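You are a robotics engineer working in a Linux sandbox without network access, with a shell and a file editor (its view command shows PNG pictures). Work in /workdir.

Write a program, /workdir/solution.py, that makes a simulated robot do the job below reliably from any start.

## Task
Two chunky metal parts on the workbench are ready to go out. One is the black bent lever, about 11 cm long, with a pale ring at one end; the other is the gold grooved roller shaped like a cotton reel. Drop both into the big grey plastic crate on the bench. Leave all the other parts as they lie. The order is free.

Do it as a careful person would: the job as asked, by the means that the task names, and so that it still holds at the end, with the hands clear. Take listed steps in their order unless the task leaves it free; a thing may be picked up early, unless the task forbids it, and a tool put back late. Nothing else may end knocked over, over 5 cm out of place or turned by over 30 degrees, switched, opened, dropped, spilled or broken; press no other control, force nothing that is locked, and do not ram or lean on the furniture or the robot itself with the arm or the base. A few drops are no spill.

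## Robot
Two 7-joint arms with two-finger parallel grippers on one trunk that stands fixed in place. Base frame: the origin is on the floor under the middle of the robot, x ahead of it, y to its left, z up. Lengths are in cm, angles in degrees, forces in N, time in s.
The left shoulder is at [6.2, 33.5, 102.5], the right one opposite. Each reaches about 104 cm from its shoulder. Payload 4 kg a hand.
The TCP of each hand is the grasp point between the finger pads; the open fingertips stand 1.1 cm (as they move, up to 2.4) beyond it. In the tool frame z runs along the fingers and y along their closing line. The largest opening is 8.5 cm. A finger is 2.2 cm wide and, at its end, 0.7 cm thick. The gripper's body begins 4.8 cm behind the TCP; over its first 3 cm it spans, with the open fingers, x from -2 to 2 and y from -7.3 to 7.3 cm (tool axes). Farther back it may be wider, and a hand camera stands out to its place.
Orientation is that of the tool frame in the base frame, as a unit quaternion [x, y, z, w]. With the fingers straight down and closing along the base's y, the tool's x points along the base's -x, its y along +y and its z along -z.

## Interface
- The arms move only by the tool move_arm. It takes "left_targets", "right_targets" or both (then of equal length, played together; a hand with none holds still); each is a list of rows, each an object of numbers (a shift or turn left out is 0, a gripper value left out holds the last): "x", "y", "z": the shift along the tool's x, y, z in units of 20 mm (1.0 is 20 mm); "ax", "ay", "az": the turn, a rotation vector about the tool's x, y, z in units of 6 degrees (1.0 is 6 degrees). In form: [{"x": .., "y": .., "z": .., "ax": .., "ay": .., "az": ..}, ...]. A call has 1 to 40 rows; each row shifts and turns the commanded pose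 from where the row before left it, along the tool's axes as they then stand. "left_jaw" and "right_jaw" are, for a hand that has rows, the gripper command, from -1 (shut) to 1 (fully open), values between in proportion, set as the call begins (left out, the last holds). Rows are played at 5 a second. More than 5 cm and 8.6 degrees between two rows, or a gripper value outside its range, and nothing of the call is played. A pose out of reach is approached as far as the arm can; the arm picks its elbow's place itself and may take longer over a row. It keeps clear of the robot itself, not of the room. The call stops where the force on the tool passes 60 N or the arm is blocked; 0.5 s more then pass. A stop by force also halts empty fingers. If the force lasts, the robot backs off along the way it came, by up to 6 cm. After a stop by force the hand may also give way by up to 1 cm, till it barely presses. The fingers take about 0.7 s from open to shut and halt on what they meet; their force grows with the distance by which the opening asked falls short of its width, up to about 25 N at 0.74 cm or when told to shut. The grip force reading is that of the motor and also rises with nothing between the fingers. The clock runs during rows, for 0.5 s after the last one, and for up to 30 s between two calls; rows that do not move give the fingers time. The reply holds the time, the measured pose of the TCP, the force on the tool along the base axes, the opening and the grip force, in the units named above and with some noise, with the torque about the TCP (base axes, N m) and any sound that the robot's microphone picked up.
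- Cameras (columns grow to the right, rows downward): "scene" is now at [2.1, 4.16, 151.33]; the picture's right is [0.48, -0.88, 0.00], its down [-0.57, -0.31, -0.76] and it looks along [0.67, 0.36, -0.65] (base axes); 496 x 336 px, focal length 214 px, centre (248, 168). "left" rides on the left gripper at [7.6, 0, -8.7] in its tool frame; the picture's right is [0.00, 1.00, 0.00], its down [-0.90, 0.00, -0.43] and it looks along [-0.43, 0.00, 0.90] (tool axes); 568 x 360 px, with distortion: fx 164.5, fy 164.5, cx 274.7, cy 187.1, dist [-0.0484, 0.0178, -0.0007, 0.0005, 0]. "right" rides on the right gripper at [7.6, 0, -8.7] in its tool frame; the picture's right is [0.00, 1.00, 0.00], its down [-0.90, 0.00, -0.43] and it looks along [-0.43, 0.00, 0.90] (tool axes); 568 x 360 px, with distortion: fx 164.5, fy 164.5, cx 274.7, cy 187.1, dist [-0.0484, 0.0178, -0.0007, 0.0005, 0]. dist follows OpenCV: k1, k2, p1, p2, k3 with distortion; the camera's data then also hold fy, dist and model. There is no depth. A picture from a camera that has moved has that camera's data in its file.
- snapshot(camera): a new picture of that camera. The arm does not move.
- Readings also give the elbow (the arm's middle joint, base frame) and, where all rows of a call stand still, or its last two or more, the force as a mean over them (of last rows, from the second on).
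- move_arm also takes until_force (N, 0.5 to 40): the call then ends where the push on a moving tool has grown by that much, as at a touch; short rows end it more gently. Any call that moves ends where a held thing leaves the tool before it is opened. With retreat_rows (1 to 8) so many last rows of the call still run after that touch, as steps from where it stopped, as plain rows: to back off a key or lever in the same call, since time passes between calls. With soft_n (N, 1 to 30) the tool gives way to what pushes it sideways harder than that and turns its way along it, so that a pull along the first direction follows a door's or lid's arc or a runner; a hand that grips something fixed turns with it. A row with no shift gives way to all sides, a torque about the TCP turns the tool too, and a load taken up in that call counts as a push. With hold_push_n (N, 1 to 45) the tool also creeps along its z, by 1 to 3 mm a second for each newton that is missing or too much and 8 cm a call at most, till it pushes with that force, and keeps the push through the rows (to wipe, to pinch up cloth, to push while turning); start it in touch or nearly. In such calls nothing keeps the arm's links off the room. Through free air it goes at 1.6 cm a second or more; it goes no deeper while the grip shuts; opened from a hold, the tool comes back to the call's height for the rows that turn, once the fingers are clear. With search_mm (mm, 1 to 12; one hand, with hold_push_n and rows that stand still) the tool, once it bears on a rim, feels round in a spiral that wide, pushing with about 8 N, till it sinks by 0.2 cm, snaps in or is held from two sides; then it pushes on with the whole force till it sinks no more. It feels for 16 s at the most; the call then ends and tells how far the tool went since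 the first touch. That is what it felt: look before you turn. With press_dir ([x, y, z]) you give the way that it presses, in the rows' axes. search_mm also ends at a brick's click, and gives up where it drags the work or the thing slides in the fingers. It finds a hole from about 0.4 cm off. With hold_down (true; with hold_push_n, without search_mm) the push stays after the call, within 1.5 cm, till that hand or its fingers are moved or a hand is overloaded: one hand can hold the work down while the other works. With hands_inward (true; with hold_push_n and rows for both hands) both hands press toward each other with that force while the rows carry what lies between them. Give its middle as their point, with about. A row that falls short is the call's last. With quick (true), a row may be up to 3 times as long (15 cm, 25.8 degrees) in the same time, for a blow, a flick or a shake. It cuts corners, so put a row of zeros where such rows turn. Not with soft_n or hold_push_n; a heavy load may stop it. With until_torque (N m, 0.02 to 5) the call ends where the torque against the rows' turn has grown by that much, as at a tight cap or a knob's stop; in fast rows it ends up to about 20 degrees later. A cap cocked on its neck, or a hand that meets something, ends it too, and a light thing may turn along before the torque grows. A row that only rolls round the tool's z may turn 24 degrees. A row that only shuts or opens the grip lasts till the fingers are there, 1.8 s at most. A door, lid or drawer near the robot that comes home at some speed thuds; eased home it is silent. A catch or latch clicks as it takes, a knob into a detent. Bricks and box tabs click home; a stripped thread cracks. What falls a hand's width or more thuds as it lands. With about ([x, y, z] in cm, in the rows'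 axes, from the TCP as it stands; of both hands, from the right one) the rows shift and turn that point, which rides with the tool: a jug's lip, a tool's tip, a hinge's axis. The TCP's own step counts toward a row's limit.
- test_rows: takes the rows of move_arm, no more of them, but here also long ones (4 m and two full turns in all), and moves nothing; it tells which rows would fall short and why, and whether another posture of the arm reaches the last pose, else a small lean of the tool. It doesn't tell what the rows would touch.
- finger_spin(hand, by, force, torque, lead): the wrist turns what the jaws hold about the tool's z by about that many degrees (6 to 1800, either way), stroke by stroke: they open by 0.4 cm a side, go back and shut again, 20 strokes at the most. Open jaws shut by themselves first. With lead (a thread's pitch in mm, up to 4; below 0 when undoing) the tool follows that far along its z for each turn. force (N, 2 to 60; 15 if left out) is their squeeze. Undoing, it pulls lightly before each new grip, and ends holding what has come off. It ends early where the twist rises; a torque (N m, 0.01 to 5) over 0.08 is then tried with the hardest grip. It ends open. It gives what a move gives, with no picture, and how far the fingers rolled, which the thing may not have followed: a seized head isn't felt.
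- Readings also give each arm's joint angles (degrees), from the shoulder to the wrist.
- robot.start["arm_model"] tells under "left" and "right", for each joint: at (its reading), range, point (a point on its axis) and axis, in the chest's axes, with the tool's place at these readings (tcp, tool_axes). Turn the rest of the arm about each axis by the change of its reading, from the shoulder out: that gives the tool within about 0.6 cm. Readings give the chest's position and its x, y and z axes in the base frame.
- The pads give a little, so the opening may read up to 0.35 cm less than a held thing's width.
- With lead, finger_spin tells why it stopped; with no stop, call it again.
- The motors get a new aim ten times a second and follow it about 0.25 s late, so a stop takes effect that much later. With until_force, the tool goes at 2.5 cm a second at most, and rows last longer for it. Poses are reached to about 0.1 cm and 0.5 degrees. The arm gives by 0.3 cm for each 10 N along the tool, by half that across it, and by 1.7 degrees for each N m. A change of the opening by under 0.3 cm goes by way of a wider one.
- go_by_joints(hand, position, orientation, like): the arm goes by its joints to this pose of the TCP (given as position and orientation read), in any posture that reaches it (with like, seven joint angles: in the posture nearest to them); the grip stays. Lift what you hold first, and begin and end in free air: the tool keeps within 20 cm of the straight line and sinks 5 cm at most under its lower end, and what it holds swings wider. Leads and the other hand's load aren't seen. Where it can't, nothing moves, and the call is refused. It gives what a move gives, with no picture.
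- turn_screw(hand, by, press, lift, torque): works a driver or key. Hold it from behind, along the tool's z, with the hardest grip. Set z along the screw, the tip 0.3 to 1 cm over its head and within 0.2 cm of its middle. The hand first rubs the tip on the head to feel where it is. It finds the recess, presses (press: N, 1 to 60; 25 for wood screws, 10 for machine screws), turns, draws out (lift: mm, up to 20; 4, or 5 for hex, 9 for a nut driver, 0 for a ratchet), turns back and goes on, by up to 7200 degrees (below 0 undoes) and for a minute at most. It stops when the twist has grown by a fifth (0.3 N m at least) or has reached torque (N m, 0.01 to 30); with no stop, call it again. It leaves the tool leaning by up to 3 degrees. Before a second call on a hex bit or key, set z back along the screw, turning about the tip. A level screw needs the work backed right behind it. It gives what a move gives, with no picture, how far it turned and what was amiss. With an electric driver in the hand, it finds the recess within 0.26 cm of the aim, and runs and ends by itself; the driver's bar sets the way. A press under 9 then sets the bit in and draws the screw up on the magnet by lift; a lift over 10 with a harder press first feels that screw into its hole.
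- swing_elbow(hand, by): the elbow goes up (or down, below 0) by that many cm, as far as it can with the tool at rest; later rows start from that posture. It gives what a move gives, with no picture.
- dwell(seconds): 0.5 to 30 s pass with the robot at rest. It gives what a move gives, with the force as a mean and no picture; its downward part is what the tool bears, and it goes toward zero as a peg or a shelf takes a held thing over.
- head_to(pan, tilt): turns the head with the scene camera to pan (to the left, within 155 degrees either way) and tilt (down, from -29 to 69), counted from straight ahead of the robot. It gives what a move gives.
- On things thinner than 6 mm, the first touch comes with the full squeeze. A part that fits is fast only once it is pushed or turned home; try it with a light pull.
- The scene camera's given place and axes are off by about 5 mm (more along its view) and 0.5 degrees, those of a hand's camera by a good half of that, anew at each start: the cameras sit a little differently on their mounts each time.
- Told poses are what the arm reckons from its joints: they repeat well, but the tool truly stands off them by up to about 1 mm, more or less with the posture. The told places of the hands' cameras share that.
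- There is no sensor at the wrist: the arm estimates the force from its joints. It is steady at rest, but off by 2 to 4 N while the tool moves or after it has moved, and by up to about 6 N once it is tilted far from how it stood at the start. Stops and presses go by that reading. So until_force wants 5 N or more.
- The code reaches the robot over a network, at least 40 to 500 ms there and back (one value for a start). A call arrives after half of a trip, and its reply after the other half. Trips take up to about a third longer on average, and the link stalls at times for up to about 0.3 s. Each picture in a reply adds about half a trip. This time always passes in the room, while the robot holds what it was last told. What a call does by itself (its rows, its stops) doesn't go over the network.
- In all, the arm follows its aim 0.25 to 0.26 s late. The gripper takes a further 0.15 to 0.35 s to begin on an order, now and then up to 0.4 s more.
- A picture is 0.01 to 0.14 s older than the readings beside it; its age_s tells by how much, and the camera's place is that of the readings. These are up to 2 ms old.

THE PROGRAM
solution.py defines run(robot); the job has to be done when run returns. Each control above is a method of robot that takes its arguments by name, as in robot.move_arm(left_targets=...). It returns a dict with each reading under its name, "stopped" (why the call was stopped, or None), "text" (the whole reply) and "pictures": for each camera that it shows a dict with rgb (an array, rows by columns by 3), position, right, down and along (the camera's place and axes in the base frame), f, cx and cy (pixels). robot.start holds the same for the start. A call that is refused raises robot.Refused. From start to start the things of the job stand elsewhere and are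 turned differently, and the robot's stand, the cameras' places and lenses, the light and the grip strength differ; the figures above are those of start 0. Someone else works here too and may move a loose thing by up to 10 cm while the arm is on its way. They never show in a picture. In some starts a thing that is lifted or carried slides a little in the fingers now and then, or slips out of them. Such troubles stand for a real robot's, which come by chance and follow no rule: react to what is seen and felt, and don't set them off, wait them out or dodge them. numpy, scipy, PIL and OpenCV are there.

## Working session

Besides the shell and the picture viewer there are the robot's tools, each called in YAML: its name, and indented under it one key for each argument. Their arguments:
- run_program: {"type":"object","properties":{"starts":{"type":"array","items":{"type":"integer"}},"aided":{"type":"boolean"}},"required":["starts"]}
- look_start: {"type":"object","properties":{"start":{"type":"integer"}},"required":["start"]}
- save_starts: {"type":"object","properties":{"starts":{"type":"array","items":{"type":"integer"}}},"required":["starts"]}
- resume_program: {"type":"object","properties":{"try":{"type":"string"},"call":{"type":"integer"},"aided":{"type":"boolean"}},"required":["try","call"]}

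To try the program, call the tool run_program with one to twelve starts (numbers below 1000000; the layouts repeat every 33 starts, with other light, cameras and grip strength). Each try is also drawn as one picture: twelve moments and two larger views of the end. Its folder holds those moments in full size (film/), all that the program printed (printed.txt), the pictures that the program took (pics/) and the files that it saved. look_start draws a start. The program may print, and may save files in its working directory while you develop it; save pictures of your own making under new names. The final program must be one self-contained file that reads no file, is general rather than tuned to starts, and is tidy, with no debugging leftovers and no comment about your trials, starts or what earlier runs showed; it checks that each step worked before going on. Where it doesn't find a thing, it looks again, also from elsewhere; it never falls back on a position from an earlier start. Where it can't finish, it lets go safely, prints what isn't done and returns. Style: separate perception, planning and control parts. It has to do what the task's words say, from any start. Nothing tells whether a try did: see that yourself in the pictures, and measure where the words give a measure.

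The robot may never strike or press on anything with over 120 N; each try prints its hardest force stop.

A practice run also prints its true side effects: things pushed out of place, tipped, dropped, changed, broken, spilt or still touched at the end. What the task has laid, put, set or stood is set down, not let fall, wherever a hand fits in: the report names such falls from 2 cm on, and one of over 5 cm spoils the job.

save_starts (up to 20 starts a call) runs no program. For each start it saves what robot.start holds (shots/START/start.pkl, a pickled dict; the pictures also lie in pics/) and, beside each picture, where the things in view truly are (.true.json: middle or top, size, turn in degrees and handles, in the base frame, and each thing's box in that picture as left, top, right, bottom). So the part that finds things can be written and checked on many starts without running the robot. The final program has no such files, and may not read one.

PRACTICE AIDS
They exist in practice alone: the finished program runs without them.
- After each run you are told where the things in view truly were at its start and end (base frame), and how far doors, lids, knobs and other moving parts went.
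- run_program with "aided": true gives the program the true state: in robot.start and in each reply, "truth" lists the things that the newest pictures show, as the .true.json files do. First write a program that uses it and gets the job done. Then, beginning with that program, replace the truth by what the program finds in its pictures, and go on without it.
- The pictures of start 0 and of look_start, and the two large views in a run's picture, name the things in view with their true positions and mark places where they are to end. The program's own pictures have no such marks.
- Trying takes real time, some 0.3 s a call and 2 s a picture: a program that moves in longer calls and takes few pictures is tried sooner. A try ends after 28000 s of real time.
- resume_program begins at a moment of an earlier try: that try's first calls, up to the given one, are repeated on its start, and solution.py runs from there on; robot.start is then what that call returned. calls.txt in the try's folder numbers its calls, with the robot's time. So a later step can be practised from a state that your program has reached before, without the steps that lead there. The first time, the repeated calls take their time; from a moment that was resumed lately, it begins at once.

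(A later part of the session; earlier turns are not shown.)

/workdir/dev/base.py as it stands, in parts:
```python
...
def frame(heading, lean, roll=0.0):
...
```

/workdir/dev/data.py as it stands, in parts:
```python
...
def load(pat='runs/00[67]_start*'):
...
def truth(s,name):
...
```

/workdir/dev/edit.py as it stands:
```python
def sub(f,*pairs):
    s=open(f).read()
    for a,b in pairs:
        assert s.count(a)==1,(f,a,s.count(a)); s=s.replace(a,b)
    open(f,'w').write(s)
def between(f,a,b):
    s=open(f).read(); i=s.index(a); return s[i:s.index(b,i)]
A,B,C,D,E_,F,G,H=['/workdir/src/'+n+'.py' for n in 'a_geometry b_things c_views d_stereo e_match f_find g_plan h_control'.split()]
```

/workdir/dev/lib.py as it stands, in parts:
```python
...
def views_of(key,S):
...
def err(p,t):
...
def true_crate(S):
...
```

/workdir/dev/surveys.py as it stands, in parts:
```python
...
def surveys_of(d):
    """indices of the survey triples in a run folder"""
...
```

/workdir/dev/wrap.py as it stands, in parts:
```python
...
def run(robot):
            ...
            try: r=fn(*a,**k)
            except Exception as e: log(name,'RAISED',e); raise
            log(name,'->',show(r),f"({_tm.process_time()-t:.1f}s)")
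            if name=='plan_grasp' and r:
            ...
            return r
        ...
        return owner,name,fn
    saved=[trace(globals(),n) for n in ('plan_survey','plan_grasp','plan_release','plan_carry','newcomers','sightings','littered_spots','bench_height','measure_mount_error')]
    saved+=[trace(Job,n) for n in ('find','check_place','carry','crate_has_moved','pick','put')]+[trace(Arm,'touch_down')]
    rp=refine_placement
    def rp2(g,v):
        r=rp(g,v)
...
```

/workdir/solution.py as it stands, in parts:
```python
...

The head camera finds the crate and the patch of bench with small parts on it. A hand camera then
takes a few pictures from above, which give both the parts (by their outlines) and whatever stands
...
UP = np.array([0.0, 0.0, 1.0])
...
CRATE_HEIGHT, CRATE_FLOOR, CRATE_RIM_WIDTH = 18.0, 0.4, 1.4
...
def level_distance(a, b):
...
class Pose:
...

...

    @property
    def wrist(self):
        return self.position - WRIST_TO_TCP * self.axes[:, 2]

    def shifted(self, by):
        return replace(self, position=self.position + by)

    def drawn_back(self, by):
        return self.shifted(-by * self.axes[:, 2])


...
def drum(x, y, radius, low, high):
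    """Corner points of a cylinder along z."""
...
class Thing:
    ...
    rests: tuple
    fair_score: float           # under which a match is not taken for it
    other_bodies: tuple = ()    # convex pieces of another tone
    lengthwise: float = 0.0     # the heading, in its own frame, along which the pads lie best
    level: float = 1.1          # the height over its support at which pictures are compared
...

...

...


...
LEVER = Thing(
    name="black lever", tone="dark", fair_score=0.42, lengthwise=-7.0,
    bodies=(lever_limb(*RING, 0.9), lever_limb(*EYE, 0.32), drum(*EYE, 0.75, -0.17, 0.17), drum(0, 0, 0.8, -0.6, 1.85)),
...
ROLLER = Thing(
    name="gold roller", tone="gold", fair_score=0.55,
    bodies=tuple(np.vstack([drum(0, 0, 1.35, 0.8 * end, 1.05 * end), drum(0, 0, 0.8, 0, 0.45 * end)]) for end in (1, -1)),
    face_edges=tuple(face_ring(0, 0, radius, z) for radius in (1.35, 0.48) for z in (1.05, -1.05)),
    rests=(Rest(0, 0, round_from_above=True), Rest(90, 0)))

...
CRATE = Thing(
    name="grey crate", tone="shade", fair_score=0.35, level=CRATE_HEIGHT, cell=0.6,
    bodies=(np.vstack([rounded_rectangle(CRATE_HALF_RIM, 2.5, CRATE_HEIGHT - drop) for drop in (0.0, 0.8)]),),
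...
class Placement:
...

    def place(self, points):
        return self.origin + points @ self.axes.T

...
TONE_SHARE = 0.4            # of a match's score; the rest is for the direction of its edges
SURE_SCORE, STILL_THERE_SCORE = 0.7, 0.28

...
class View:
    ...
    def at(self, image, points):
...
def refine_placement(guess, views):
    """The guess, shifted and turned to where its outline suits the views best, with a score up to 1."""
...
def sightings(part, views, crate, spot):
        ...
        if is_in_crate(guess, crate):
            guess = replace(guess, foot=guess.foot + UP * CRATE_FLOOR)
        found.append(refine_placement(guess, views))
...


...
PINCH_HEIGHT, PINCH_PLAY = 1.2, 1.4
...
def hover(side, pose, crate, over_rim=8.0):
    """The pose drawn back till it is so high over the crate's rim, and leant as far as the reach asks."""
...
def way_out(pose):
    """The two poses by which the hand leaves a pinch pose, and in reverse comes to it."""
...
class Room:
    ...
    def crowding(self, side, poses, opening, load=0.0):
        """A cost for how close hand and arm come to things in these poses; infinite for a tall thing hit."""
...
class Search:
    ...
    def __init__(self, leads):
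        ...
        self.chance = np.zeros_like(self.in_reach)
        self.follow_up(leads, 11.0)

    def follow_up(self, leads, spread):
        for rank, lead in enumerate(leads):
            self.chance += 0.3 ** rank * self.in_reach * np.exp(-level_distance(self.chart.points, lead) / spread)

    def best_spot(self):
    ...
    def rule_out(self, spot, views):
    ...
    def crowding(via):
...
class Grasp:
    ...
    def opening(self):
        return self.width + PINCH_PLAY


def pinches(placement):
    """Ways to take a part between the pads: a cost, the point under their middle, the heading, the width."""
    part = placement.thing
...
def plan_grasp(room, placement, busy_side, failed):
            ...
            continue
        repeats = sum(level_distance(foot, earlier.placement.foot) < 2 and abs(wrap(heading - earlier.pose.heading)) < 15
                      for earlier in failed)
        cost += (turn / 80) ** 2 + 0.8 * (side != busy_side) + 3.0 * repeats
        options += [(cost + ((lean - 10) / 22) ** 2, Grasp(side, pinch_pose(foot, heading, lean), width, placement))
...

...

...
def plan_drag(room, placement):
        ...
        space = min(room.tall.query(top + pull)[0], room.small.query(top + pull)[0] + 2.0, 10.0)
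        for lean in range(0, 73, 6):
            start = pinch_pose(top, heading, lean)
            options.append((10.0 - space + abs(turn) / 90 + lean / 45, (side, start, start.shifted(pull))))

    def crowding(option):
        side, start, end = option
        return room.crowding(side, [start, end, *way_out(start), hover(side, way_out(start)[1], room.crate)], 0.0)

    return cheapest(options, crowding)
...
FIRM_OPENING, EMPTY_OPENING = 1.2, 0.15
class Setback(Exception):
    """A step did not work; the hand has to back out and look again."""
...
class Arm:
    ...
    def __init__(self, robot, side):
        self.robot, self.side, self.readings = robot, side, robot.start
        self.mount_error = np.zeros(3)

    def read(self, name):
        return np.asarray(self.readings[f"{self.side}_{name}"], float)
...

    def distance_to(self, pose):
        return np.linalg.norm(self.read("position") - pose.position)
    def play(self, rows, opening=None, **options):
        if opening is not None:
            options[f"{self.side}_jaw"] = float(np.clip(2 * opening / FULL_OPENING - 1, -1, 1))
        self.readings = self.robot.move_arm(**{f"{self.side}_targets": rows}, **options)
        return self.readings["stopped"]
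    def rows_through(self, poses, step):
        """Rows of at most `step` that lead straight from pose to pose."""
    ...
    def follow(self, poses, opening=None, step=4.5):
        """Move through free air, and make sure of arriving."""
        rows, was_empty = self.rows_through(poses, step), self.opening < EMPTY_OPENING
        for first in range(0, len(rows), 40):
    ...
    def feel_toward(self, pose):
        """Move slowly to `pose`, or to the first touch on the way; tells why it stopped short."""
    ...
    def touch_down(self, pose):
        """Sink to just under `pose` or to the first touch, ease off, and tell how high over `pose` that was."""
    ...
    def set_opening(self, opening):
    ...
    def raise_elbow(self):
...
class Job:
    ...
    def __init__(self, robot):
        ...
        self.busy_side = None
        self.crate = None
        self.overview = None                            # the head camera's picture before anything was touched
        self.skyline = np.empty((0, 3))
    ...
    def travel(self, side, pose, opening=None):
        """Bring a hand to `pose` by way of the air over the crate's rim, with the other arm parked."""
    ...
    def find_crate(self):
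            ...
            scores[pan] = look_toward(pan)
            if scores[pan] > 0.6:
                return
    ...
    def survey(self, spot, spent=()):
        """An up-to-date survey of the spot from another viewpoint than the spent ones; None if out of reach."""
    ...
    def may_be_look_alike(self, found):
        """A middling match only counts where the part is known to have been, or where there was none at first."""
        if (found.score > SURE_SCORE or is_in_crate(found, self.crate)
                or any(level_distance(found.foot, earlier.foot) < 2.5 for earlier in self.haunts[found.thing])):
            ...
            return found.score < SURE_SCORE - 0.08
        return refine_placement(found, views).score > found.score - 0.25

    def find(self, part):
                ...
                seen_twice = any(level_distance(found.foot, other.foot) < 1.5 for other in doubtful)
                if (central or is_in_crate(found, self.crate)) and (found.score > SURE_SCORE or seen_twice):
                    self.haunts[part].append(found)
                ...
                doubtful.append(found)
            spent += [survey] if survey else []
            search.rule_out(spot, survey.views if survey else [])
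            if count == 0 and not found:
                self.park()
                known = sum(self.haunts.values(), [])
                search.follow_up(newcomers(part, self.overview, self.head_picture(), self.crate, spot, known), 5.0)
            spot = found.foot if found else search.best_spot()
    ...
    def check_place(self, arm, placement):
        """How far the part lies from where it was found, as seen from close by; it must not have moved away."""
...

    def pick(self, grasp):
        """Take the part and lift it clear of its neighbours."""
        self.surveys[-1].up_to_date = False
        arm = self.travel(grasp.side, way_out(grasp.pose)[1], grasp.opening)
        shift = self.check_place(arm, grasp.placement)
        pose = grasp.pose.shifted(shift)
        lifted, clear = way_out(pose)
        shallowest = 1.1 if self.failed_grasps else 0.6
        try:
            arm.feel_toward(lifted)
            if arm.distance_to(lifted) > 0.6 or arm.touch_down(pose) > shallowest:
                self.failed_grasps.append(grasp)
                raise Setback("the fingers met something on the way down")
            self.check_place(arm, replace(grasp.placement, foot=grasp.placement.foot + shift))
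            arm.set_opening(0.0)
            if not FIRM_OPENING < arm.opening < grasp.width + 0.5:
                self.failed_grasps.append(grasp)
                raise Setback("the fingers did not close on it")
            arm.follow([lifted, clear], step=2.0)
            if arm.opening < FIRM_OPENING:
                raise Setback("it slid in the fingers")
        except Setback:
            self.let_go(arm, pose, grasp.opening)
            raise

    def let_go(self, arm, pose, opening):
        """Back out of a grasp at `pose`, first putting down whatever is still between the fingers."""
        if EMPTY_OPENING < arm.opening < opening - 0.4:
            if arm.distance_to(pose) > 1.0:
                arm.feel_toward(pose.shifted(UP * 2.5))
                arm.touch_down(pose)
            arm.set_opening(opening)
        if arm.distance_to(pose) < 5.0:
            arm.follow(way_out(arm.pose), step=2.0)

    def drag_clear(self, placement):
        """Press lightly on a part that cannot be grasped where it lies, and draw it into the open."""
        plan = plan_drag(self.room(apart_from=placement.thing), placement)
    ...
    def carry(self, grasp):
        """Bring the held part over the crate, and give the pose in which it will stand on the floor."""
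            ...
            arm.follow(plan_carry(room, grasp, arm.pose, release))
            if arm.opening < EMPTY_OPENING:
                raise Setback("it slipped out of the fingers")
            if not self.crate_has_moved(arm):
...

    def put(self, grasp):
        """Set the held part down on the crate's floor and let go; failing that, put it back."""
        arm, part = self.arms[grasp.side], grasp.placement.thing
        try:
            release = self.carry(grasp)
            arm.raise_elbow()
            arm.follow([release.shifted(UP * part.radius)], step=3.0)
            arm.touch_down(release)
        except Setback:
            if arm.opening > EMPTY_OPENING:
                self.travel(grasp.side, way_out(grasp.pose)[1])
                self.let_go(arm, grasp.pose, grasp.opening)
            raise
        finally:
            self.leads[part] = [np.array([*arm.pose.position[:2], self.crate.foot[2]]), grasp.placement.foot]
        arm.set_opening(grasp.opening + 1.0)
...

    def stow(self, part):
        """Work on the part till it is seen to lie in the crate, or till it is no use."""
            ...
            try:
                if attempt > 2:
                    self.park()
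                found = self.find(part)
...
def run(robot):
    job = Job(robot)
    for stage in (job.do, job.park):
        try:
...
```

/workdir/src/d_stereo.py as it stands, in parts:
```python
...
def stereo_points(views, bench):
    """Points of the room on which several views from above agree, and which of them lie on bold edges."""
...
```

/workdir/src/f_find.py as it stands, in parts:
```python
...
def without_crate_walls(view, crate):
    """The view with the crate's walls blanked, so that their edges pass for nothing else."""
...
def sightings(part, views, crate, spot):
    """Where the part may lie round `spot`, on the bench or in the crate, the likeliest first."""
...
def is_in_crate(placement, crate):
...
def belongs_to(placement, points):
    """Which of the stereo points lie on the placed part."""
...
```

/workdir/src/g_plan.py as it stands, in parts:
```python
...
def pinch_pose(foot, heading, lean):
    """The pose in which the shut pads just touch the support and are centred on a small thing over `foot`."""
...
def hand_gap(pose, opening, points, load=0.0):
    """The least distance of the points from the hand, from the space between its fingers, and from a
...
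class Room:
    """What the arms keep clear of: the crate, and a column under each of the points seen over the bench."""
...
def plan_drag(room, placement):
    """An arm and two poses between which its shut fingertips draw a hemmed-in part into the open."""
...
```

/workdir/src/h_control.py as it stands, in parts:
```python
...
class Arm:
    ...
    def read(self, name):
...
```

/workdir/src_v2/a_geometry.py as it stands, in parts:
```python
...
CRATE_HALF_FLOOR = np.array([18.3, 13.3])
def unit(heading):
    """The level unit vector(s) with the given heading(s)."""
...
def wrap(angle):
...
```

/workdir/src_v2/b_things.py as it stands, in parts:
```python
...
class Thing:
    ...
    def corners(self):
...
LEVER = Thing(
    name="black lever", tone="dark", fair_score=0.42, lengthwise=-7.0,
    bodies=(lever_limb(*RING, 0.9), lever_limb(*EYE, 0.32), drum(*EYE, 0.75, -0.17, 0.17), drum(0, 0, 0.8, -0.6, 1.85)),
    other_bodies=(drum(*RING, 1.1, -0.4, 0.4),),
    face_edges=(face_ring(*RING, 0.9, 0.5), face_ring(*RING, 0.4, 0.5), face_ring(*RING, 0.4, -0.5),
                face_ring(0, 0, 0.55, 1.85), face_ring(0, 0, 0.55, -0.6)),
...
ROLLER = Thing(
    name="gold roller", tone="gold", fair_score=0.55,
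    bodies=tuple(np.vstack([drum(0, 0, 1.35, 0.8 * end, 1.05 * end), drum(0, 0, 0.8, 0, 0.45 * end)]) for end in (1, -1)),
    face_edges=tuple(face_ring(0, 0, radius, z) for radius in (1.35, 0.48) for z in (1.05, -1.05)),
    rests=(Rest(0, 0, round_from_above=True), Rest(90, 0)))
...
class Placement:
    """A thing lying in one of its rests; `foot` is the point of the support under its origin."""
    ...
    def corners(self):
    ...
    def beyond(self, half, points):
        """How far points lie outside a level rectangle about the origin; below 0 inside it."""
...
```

```bash
cd /workdir; cat > dev/t_scores.py <<'E'
exec(open('dev/surveys.py').read().split("if __name__")[0])
from multiprocessing import Pool
cv2.setNumThreads(1)
def work(d):
    S=views_of(d,pickle.load(open(d+'/shots.pkl','rb'))); crate=true_crate(S); out=[]
    for a,b,c in surveys_of(d):
        V=[without_crate_walls(S[j]['view'],crate) for j in (b,a,c)]
        spot=V[0].origin+2*(V[0].origin-V[1].origin)
        for part,name in ((LEVER,'crank'),(ROLLER,'grooved')):
            t=truth(S[b],name)
            for f in sightings(part,V,crate,spot):
                be=crate.beyond(CRATE_HALF_FLOOR,f.corners)
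                out.append((d[5:],b,part.name,round(f.score,2),round(err(f,t),1),f.foot[:2].round().tolist(),round(min(be.max(),-be.min()),1),is_in_crate(f,crate)))
    return out
if __name__=='__main__':
    R=sum(Pool(2).map(work,sorted(glob.glob('runs/01[345]_*')),1),[]); pickle.dump(R,open('dev/scores.pkl','wb'))
E
time python dev/t_scores.py; cat > /tmp/s.py <<'E'
import pickle,numpy as np
R=pickle.load(open('/workdir/dev/scores.pkl','rb'))
for n in ('black lever','gold roller'):
    F=sorted([r for r in R if r[2]==n and r[4]>3],key=lambda r:-r[3])
    print(n,len(F),[(r[0],r[1],r[3],r[5],float(r[6])) for r in F[:5]])
    print('  in crate',[(r[3],float(r[6])) for r in F if r[7]][:14])
    best={}
    for r in R:
        if r[2]==n and r[4]<1.5: best.setdefault(r[:2],r)
    print('  true',np.percentile([r[3] for r in best.values()],[5,15,25,50]),'max straddle',max(r[6] for r in best.values()))
E
python /tmp/s.py
```

```text
black lever 430 [('013_start9', 39, 0.72, [54.0, 39.0], 0.6), ('013_start9', 25, 0.69, [54.0, 40.0], 0.8), ('013_start4', 81, 0.65, [49.0, 9.0], 1.0), ('013_start4', 56, 0.64, [49.0, 9.0], 0.9), ('014_start3', 41, 0.61, [52.0, 5.0], 3.5)]
  in crate [(0.72, 0.6), (0.69, 0.8), (0.56, -7.9), (0.55, 2.5), (0.54, -3.3), (0.53, 1.1), (0.52, -0.2), (0.52, 0.7), (0.52, 1.0), (0.51, 1.8), (0.51, -0.0), (0.51, -8.5), (0.51, -2.1), (0.51, 1.1)]
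  true [0.4725 0.6075 0.7    0.82  ] max straddle 1.3
gold roller 18 [('013_start4', 59, 0.68, [85.0, 21.0], -11.4), ('013_start4', 84, 0.63, [85.0, 21.0], -11.4), ('014_start3', 72, 0.61, [81.0, -6.0], -17.3), ('013_start9', 28, 0.59, [80.0, -2.0], -20.0), ('014_start3', 75, 0.59, [81.0, -6.0], -17.1)]
  in crate []
  true [0.74 0.8  0.84 0.89] max straddle -3.8
real	4m7.444s
user	7m28.402s
sys	0m2.594s
```

```bash
cd /workdir; cat > /tmp/e6.py <<'E'
exec(open('dev/edit.py').read())
sub(B,('''    fair_score: float           # under which a match is not taken for it
''','''    fair_score: float           # under which a match is not taken for it
    sure_score: float           # over which a match needs no second look
'''),('fair_score=0.42,','fair_score=0.42, sure_score=0.7,'),('fair_score=0.55,','fair_score=0.55, sure_score=0.75,'),
('fair_score=0.35,','fair_score=0.35, sure_score=0.6,'),
('''    def place(self, points):''','''    @property
    def is_sure(self):
        return self.score > self.thing.sure_score

    @property
    def is_likely(self):
        return self.score > self.thing.sure_score - 0.08

    def place(self, points):'''))
sub(C,('SURE_SCORE, STILL_THERE_SCORE = 0.7, 0.28','STILL_THERE_SCORE = 0.28    # enough to bear out a match from a single view'))
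sub(G,('''        self.follow_up(leads, 11.0)

    def follow_up(self, leads, spread):
        for rank, lead in enumerate(leads):
            self.chance += 0.3 ** rank * self.in_reach * np.exp(-level_distance(self.chart.points, lead) / spread)
''','''        self.followed = []
        self.follow_up(leads, 11.0)

    def follow_up(self, leads, spread=5.0):
        """Raise the chance round those of the leads that are new, most of all round the first."""
        for rank, lead in enumerate(leads):
            if all(level_distance(lead, old) > 3.0 for old in self.followed):
                self.chance += 0.3 ** rank * self.in_reach * np.exp(-level_distance(self.chart.points, lead) / spread)
                self.followed.append(lead)
'''))
sub(H,('if scores[pan] > 0.6:','if self.crate.is_sure:'),
(between(H,'''        if (found.score > SURE_SCORE or is_in_crate''','''        return refine_placement(found, views)'''),
'''        if found.is_sure or any(level_distance(found.foot, old.foot) < 2.5 for old in self.haunts[found.thing]):
            return False
        views = self.surveys[0].views
        if not any(view.at(view.clear, found.corners).mean() > 0.8 for view in views):
            return not found.is_likely
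'''),
('(found.score > SURE_SCORE or seen_twice)','(found.is_sure or seen_twice)'),
('''            spent += [survey] if survey else []
            search.rule_out(spot, survey.views if survey else [])
''','''            search.rule_out(spot, survey.views if survey else [])
            if survey:
                spent.append(survey)
                search.follow_up([sighting.foot for sighting in survey.sightings[part] if sighting.is_likely])
'''),
('self.crate, spot, known), 5.0)','self.crate, spot, known))'))
E
python /tmp/e6.py; grep -n SURE_SCORE src/*.py; cat src/*.py dev/wrap.py > solution.py; python -c "import solution"
```

```text
(no output)
```

resume_program:
  try: "014_start3"
  call: 57
  aided: true

```text
start 3: the program ran to its end; ended at 759 s after 354 calls; force stops 0; side effects: none; picture: runs/016_start3/film.png
truly, at the start (base frame, cm): bell crank lever middle [72.1, -7.1, 91.1], turned -90.0 degrees; spares box top [49.0, 24.0, 90.4], turned -90.0 degrees; grooved roller middle [85.1, 6.2, 91.0], turned 27.0 degrees; grey tote middle [49.0, 24.0, 99.0], turned -90.0 degrees
truly, at the end (base frame, cm): bell crank lever middle [57.1, 3.6, 91.1], turned -89.0 degrees; spares box top [49.0, 24.0, 90.4], turned -90.0 degrees; grooved roller middle [51.9, 23.5, 91.4], turned 47.0 degrees; vice jaw middle [36.9, 71.0, 95.3], slid to 0.0 (shut -3.0, open 4.6); vice tommy bar middle [29.0, 70.0, 94.0], slid to 0.0 (shut -6.6, open 4.6); vice screw middle [29.3, 71.0, 94.0], turned to 0.0 degrees (shut -2700.0, open 4140.0); steel mounting plate middle [45.0, 51.0, 90.4], turned -90.0 degrees
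truly, parts that move: vice jaw slides from -30 (shut) to 46 (open) mm: 0 at the start, 0 to 0 on the way, 0 at the end; vice tommy bar slides from -66 (shut) to 46 (open) mm: 0 at the start, 0 to 0 on the way, 0 at the end; vice screw turns from -2700 (shut) to 4140 (open) degrees: 0 at the start, 0 to 0 on the way, 0 at the end; press ram slides from 0 (shut) to 68 (open) mm: -0 at the start, -0 to -0 on the way, -0 at the end; press lever turns from 0 (shut) to 150 (open) degrees: -0 at the start, -0 to -0 on the way, -0 at the end; blue coil spring end slides from 0 (shut) to 34 (open) mm: -0 at the start, -0 to -0 on the way, -0 at the end; gold coil spring end slides from 0 (shut) to 39 (open) mm: -0 at the start, -0 to -0 on the way, -0 at the end; silver coil spring end slides from 0 (shut) to 36 (open) mm: -0 at the start, -0 to -0 on the way, -0 at the end
The black lever: no grasp leaves the hand enough room. Looking again.
The black lever: no grasp leaves the hand enough room. Looking again.
The black lever: no grasp leaves the hand enough room. Looking again.
The black lever: no grasp leaves the hand enough room. Looking again.
The black lever: no grasp leaves the hand enough room. Looking again.
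The black lever: no grasp leaves the hand enough room. Looking again.
The black lever: no grasp leaves the hand enough room. Looking again.
Not done: the black lever was not seen in the crate.
The gold roller is in the crate.
```

```bash
cd /workdir; grep -E "find ->|touch_down" runs/016_start3/log.txt | cut -c1-90 | head -12; cat > dev/t_drag.py <<'E'
exec(open('dev/surveys.py').read().split("if __name__")[0])
d='runs/016_start3'; S=views_of(d,pickle.load(open(d+'/shots.pkl','rb'))); crate=true_crate(S)
p=Placement(LEVER,LEVER.rests[0],np.array([56.6,2.7,90.]),1)
show=lambda x:f"<{x.position.round(1).tolist()} h{wrap(x.heading):.0f} l{x.lean:.0f}>"
def tr(P):
    r=plan_drag(Room(crate,P),p); print(r and (r[0],show(r[1])))
tr(np.empty((0,3)))
for a,b,c in surveys_of(d)[-4:]:
    V=[without_crate_walls(S[j]['view'],crate) for j in (b,a,c)]
    P,bo=stereo_points(V,90.); P=P[bo&(P[:,2]<98.5)]; tr(P[~belongs_to(p,P)])
E
python dev/t_drag.py
```

```text
 250.7 find -> <black lever [56.74, 3.06, 90.11] yaw 1 r-15 s0.85> (23.2s)
 270.2 find -> <black lever [56.65, 2.96, 90.11] yaw 1 r-15 s0.76> (2.2s)
 304.1 find -> <black lever [56.73, 3.04, 90.11] yaw 2 r-15 s0.83> (6.0s)
 344.5 find -> <black lever [56.79, 3.0, 90.11] yaw 2 r-15 s0.87> (5.7s)
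 371.4 find -> <black lever [56.62, 2.99, 90.11] yaw 1 r-15 s0.78> (1.7s)
 517.3 find -> <black lever [56.58, 2.93, 90.11] yaw -0 r-15 s0.70> (34.7s)
 542.0 find -> <black lever [56.71, 3.08, 90.11] yaw 0 r-15 s0.84> (2.0s)
 583.4 find -> <black lever [56.75, 3.05, 90.11] yaw 1 r-15 s0.85> (5.7s)
 599.8 find -> <gold roller [85.27, 6.59, 90.11] yaw 0 r0 s0.91> (2.7s)
 616.2 touch_down -> -0.25 (0.0s)
 630.4 touch_down -> 0.13 (0.0s)
 641.9 find -> <gold roller [52.06, 23.86, 90.51] yaw 0 r0 s0.93> (2.2s)
('right', '<[56.5, 2.3, 95.1] h86 l48>')
('right', '<[56.5, 2.3, 95.1] h86 l48>')
('right', '<[56.5, 2.3, 95.1] h86 l48>')
('right', '<[56.5, 2.3, 95.1] h86 l48>')
('right', '<[56.5, 2.3, 95.1] h86 l48>')
```

```bash
cd /workdir; grep -E "refine <grey" runs/016_start3/log.txt | cut -c1-90 | head -5; cat >> dev/t_drag.py <<'E'
a,b,c=surveys_of(d)[0]; est=refine_placement(replace(crate,foot=np.array([49,24,90.11])),[S[j]['view'] for j in (b,a,c)]); print(est.foot,est.yaw,est.score)
p=Placement(LEVER,LEVER.rests[0],np.array([56.7,3.0,90.11]),1)
middle = p.corners[level_distance(p.corners, p.foot) < 1.5]; top = middle[middle[:, 2] > middle[:, 2].max() - 0.5].mean(axis=0); print(top)
room=Room(est,np.empty((0,3)))
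for back in (0,.5): print([(l,round(float(hand_gap(pinch_pose(top-back*unit(86),86,l),0,room.tall.data)),2)) for l in range(36,73,6)])
E
sed -i 's/^for a,b,c in surveys_of(d)\[-4:\]/for a,b,c in []/' dev/t_drag.py; python dev/t_drag.py
```

```text
 112.6    refine <grey crate [49.66, 24.15, 90.0] yaw 90 r0 s0.74>
 112.6    refine <grey crate [45.49, 19.26, 90.0] yaw -2 r0 s0.45>
 112.6    refine <grey crate [45.61, 29.37, 90.0] yaw 181 r0 s0.47>
 624.0    refine <grey crate [49.09, 24.27, 90.11] yaw 90 r0 s0.54>
 624.0    refine <grey crate [49.09, 24.3, 90.11] yaw 270 r0 s0.53>
('right', '<[56.5, 2.3, 95.1] h86 l48>')
[48.91 23.55 90.11] -88.7392303091467 0.2147823057421065
[56.69164352  3.47874231 92.8268531 ]
[(36, -1.64), (42, -0.7), (48, 0.07), (54, -0.07), (60, -0.15), (66, -0.29), (72, -0.53)]
[(36, -1.31), (42, -0.38), (48, 0.4), (54, 0.29), (60, 0.22), (66, 0.11), (72, -0.17)]
```

```bash
cd /workdir; cat > /tmp/e7.py <<'E'
exec(open('dev/edit.py').read())
sub(G,('''        for lean in range(0, 73, 6):
            start = pinch_pose(top, heading, lean)
            options.append((10.0 - space + abs(turn) / 90 + lean / 45, (side, start, start.shifted(pull))))
''','''        for lean, short in itertools.product(range(0, 73, 6), (0.0, 0.4, 0.8)):
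            start = pinch_pose(top - short * unit(heading), heading, lean)
            options.append((abs(turn) / 90 + lean / 45 + 3 * short - space, (side, start, start.shifted(pull))))
'''))
E
python /tmp/e7.py; sed -i "s/'plan_survey','plan_grasp',/'plan_survey','plan_drag','plan_grasp',/" dev/wrap.py; cat src/*.py dev/wrap.py > solution.py; python -c "import solution"
```

```text
(no output)
```

resume_program:
  try: "014_start3"
  call: 57
  aided: true

```text
start 3: the program ran to its end; ended at 514 s after 213 calls; force stops 0; side effects: none; picture: runs/017_start3/film.png
truly, at the start (base frame, cm): bell crank lever middle [72.1, -7.1, 91.1], turned -90.0 degrees; spares box top [49.0, 24.0, 90.4], turned -90.0 degrees; grooved roller middle [85.1, 6.2, 91.0], turned 27.0 degrees; grey tote middle [49.0, 24.0, 99.0], turned -90.0 degrees
truly, at the end (base frame, cm): bell crank lever middle [50.8, 33.2, 91.5], turned -27.0 degrees; grooved roller middle [51.8, 21.6, 91.4], turned 58.0 degrees; vice jaw middle [36.9, 71.0, 95.3], slid to 0.0 (shut -3.0, open 4.6); vice tommy bar middle [29.0, 70.0, 94.0], slid to 0.0 (shut -6.6, open 4.6); vice screw middle [29.3, 71.0, 94.0], turned to 0.0 degrees (shut -2700.0, open 4140.0); steel mounting plate middle [45.0, 51.0, 90.4], turned -90.0 degrees
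truly, parts that move: vice jaw slides from -30 (shut) to 46 (open) mm: 0 at the start, 0 to 0 on the way, 0 at the end; vice tommy bar slides from -66 (shut) to 46 (open) mm: 0 at the start, 0 to 0 on the way, 0 at the end; vice screw turns from -2700 (shut) to 4140 (open) degrees: 0 at the start, 0 to 0 on the way, 0 at the end; press ram slides from 0 (shut) to 68 (open) mm: -0 at the start, -0 to -0 on the way, -0 at the end; press lever turns from 0 (shut) to 150 (open) degrees: -0 at the start, -0 to -0 on the way, -0 at the end; blue coil spring end slides from 0 (shut) to 34 (open) mm: -0 at the start, -0 to -0 on the way, -0 at the end; gold coil spring end slides from 0 (shut) to 39 (open) mm: -0 at the start, -0 to -0 on the way, -0 at the end; gauge lifting lever turns from 0 (shut) to 42 (open) degrees: -0 at the start, -0 to -0 on the way, -0 at the end
The black lever: no grasp leaves the hand enough room. Looking again.
The black lever: no grasp leaves the hand enough room. Looking again.
The black lever: no grasp leaves the hand enough room. Looking again.
The black lever is in the crate.
The gold roller is in the crate.
```

```bash
cd /workdir; grep -E "find ->|plan_grasp -> <" runs/017_start3/log.txt | cut -c1-80 | head -9; grep -A9 plan_drag runs/017_start3/log.txt | grep -E "plan_drag|touch_down" | cut -c1-80; grep -B3 -A1 -m1 touch_down runs/017_start3/log.txt | cut -c1-75
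```

```text
 224.8 find -> <black lever [56.77, 3.06, 90.09] yaw 2 r-15 s0.86> (16.2s)
 276.6 find -> <black lever [56.8, 2.47, 90.09] yaw 2 r-15 s0.69> (5.4s)
 328.3 find -> <black lever [57.3, 1.71, 90.09] yaw 2 r-15 s0.75> (6.3s)
 379.6 find -> <black lever [57.62, 0.33, 90.09] yaw 1 r-15 s0.84> (2.1s)
 379.6 plan_grasp -> <right <[57.7, 0.4, 92.5] h44 l48> w4.71> (1.4s)
 444.8 find -> <black lever [51.32, 32.68, 90.49] yaw 64 r-15 s0.91> (3.3s)
 457.9 find -> <gold roller [85.42, 6.55, 90.09] yaw 0 r0 s0.88> (2.1s)
 457.9 plan_grasp -> <right <[84.6, 6.2, 92.7] h20 l36> w2.69> (0.3s)
 498.8 find -> <gold roller [52.03, 22.06, 90.49] yaw 0 r0 s0.93> (2.7s)
 224.8 plan_drag -> [right, <[56.6, 1.8, 95.2] h86 l48>, <[56.2, -4.1, 95.2] h86
 247.4 touch_down -> -0.13 (0.0s)
 276.6 plan_drag -> [right, <[57.0, 1.3, 95.2] h96 l48>, <[57.6, -4.7, 95.2] h96
 299.4 touch_down -> -0.11 (0.0s)
 328.3 plan_drag -> [right, <[57.4, 0.5, 95.1] h95 l54>, <[57.9, -5.5, 95.1] h95
 351.9 touch_down -> -0.16 (0.0s)
 244.1    move_arm right [56.7, 1.9, 96.8] open 0.0 F [0.0, 2.0, -0.0] J [1
 246.4    move_arm right [56.6, 1.9, 95.1] open 0.0 F [2.0, 3.0, 1.0] J [0,
 247.4    move_arm right [56.7, 1.8, 95.3] open 0.0 F [-0.0, 2.0, -1.0] J [
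 247.4 touch_down -> -0.13 (0.0s)
 253.2    move_arm right [55.9, -7.9, 100.2] open 0.0 F [1.0, 2.0, -1.0] J 
```

```bash
cd /workdir; cat > /tmp/e8.py <<'E'
exec(open('dev/edit.py').read())
sub(G,('''        for lean, short in itertools.product(range(0, 73, 6), (0.0, 0.4, 0.8)):
            start = pinch_pose(top - short * unit(heading), heading, lean)
            options.append((abs(turn) / 90 + lean / 45 + 3 * short - space, (side, start, start.shifted(pull))))
''','''        for lean in range(0, 73, 6):
            start = pinch_pose(top, heading, lean)
            options.append((abs(turn) / 90 + lean / 45 - space, (side, start, start.shifted(pull))))
'''),
('''        return room.crowding(side, [start, end, *way_out(start), hover(side, way_out(start)[1], room.crate)], 0.0)
''','''        near, clear = start.drawn_back(1.2), way_out(start)[1]  # from `near` on, the fingertips go by feel
        return room.crowding(side, [near, end, clear, hover(side, clear, room.crate)], 0.0)
'''))
E
python /tmp/e8.py; cat src/*.py dev/wrap.py > solution.py; python -c "import solution"
```

```text
(no output)
```

resume_program:
  try: "014_start3"
  call: 57
  aided: true

```text
start 3: the program ran to its end; ended at 380 s after 151 calls; force stops 0; side effects: none; picture: runs/018_start3/film.png
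truly, at the start (base frame, cm): bell crank lever middle [72.1, -7.1, 91.1], turned -90.0 degrees; spares box top [49.0, 24.0, 90.4], turned -90.0 degrees; grooved roller middle [85.1, 6.2, 91.0], turned 27.0 degrees; grey tote middle [49.0, 24.0, 99.0], turned -90.0 degrees
truly, at the end (base frame, cm): bell crank lever middle [51.3, 24.0, 91.5], turned -41.0 degrees; spares box top [49.0, 24.2, 90.4], turned -90.0 degrees; grooved roller middle [51.8, 34.2, 91.4], turned 64.0 degrees; vice jaw middle [36.9, 71.0, 95.3], slid to 0.0 (shut -3.0, open 4.6); vice tommy bar middle [29.0, 70.0, 94.0], slid to 0.0 (shut -6.6, open 4.6); vice screw middle [29.3, 71.0, 94.0], turned to 0.0 degrees (shut -2700.0, open 4140.0); steel mounting plate middle [45.0, 51.0, 90.4], turned -90.0 degrees
truly, parts that move: vice jaw slides from -30 (shut) to 46 (open) mm: 0 at the start, 0 to 0 on the way, 0 at the end; vice tommy bar slides from -66 (shut) to 46 (open) mm: 0 at the start, 0 to 0 on the way, 0 at the end; vice screw turns from -2700 (shut) to 4140 (open) degrees: 0 at the start, 0 to 0 on the way, 0 at the end; press ram slides from 0 (shut) to 68 (open) mm: -0 at the start, -0 to -0 on the way, -0 at the end; press lever turns from 0 (shut) to 150 (open) degrees: -0 at the start, -0 to -0 on the way, -0 at the end; blue coil spring end slides from 0 (shut) to 34 (open) mm: -0 at the start, -0 to -0 on the way, -0 at the end; gold coil spring end slides from 0 (shut) to 39 (open) mm: -0 at the start, -0 to -0 on the way, -0 at the end
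The black lever: no grasp leaves the hand enough room. Looking again.
The black lever is in the crate.
The gold roller is in the crate.
```

```bash
cd /workdir; grep -E "find ->|plan_grasp -> <|plan_drag" runs/018_start3/log.txt | cut -c1-80 | head -4; rm -rf src_v3; cp -r src src_v3; cat src/*.py > /tmp/final.py; awk 'length>120{print FILENAME": "FNR": "length}' src/*.py; python -m pyflakes /tmp/final.py 2>&1 | head; python - <<'E'
import re
s=open('/tmp/final.py').read()
names=set(re.findall(r'def (\w+)',s))|set(re.findall(r'\b[A-Z][A-Z_]{2,}\b',s))
print([n for n in names if len(re.findall(r'\b'+n+r'\b',s))<2])
E
```

```text
 208.7 find -> <black lever [56.77, 3.1, 90.05] yaw -1 r-15 s0.82> (14.3s)
 208.7 plan_drag -> [right, <[56.9, 2.7, 95.1] h96 l54>, <[57.5, -3.3, 95.1] h96
 263.9 find -> <black lever [57.61, -2.97, 90.05] yaw 9 r-15 s0.78> (2.3s)
 263.9 plan_grasp -> <right <[56.6, -3.0, 92.6] h22 l33> w3.00> (0.9s)
src/b_things.py: 71: 122
src/g_plan.py: 231: 121
python3.13: No module named pyflakes
['TCP', 'WARP_INVERSE_MAP', 'RETR_EXTERNAL', 'run', 'CHAIN_APPROX_NONE']
```

```bash
cd /workdir; for f in runs/01[0-4]_*/log.txt; do grep -B8 "it slid" $f | grep -oE "open [0-9.]+|it slid" | tr '\n' ' ' | sed "s/open //g" | awk -v f=$f 'NF{print f, $0}'; done
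cat > /tmp/e9.py <<'E'
exec(open('dev/edit.py').read())
sub(H,(between(H,'    def pick(self, grasp):','    def drag_clear('),'''    def pick(self, grasp):
        """Take the part and lift it clear of its neighbours."""
        self.surveys[-1].up_to_date = False
        arm = self.travel(grasp.side, way_out(grasp.pose)[1], grasp.opening)
        self.grasp = grasp = grasp.shifted(self.check_place(arm, grasp.placement))
        lifted, clear = way_out(grasp.pose)
        shallowest = 1.1 if self.failed_grasps else 0.6
        arm.feel_toward(lifted)
        if arm.distance_to(lifted) > 0.6 or arm.touch_down(grasp.pose) > shallowest:
            self.failed_grasps.append(grasp)
            raise Setback("the fingers met something on the way down")
        self.check_place(arm, grasp.placement)
        arm.set_opening(0.0)
        if not FIRM_OPENING < arm.opening < grasp.width + 0.5:
            self.failed_grasps.append(grasp)
            raise Setback("the fingers did not close on it")
        arm.follow([lifted, clear], step=2.0)
        if arm.opening < FIRM_OPENING:
            raise Setback("it slipped as it was lifted")

    def back_out(self):
        """Give up the grasp that is under way, first putting back whatever is still between the fingers."""
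        if self.grasp is None:
            return
        arm, pose = self.arms[self.grasp.side], self.grasp.pose
        if arm.is_holding:
            if arm.distance_to(pose) > 8.0:
                self.travel(arm.side, way_out(pose)[1])
            if arm.distance_to(pose) > 1.5:
                arm.feel_toward(pose.shifted(UP * 2.5))
                arm.touch_down(pose)
            arm.set_opening(self.grasp.opening + 0.4)
        if arm.distance_to(pose) < 5.0:
            arm.follow(way_out(arm.pose), step=2.0)
        self.grasp = None

'''),
(between(H,'    def put(self, grasp):','    def stow('),'''    def put(self, grasp):
        """Set the held part down on the crate's floor and let go."""
        arm, part = self.arms[grasp.side], grasp.placement.thing
        try:
            release = self.carry(grasp)
            arm.raise_elbow()
            arm.follow([release.shifted(UP * part.radius)], step=3.0)
            arm.touch_down(release)
        finally:
            self.leads[part] = [np.array([*arm.pose.position[:2], self.crate.foot[2]]), grasp.placement.foot]
        arm.set_opening(grasp.opening + 1.0)
        self.grasp = None
        arm.follow(way_out(arm.pose), step=2.0)

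'''),
('''            if arm.opening < EMPTY_OPENING:
                raise Setback("it slipped out''','''            if not arm.is_holding:
                raise Setback("it slipped out'''),
('''                if attempt > 2:
''','''                self.back_out()
                if attempt > 2:  # start afresh from a known posture
'''),
('(job.do, job.park)','(job.do, job.back_out, job.park)'),
('''        self.crate = None
''','''        self.grasp = None                               # the grasp that is under way
        self.crate = None
'''),
('''        self.mount_error = np.zeros(3)
''','''        self.mount_error = np.zeros(3)
        self.told_to_shut = False
'''),
('''    def distance_to(self, pose):''','''    @property
    def is_holding(self):
        return self.told_to_shut and self.opening > EMPTY_OPENING

    def distance_to(self, pose):'''),
('''        if opening is not None:
''','''        if opening is not None:
            self.told_to_shut = opening == 0.0
'''),
('rows, was_empty = self.rows_through(poses, step), self.opening < EMPTY_OPENING','rows, was_empty = self.rows_through(poses, step), not self.is_holding'))
sub(G,('''        return self.width + PINCH_PLAY
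''','''        return self.width + PINCH_PLAY

    def shifted(self, by):
        return replace(self, pose=self.pose.shifted(by), placement=self.placement.shifted(by))
'''),
('''        repeats = sum(level_distance(foot, earlier.placement.foot) < 2 and abs(wrap(heading - earlier.pose.heading)) < 15
                      for earlier in failed)
''','''        repeats = sum(level_distance(foot, old.placement.foot) < 2.0 and abs(wrap(heading - old.pose.heading)) < 15.0
                      for old in failed)
'''))
sub(B,('''    def place(self, points):''','''    def shifted(self, by):
        return replace(self, foot=self.foot + by)

    def place(self, points):'''),
('''    bodies=tuple(np.vstack([drum(0, 0, 1.35, 0.8 * end, 1.05 * end), drum(0, 0, 0.8, 0, 0.45 * end)]) for end in (1, -1)),
''','''    bodies=tuple(np.vstack([drum(0, 0, 1.35, 0.8 * end, 1.05 * end), drum(0, 0, 0.8, 0, 0.45 * end)])
                 for end in (1, -1)),
'''))
sub(F,('guess = replace(guess, foot=guess.foot + UP * CRATE_FLOOR)','guess = guess.shifted(UP * CRATE_FLOOR)'))
import re
for f in (A,B,C,D,E_,F,G):
    s=open(f).read().strip('\n')+'\n\n\n'; open(f,'w').write(s)
s=open(H).read().strip('\n')+'\n'; open(H,'w').write(s)
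sub(A,(between(A,'The head camera finds','"""\nimport'),'''The head camera finds the crate and the patch of bench with small parts on it. The hand cameras map the
tall things from afar, and then take a few pictures from above, which give both the parts (by their
outlines) and whatever stands around them (by stereo). Each part is taken with the grasp that leaves the
most room, set down on the crate's floor, and seen to lie there; one that has moved or slipped is looked
for again. Lengths are in cm and angles in degrees, in the base frame.
'''))
E
python /tmp/e9.py; cat src/*.py dev/wrap.py > solution.py; python -c "import solution"
```

```text
runs/010_start107/log.txt 4.03 4.03 2.36 0.0 it slid 
runs/010_start115/log.txt 4.09 4.09 2.62 0.0 it slid 
runs/012_start145/log.txt 4.09 4.09 2.62 0.0 it slid 
runs/013_start4/log.txt 4.0 3.95 2.37 0.0 it slid 4.16 4.16 2.47 0.0 it slid 
runs/013_start8/log.txt 4.01 4.01 2.36 0.0 it slid 
runs/014_start7/log.txt 2.37 1.08 0.0 0.0 0.0 4.0 4.0 it slid 4.32 4.32 2.89 0.0 it slid 4.08 4.08 2.44 0.0 it slid 
```

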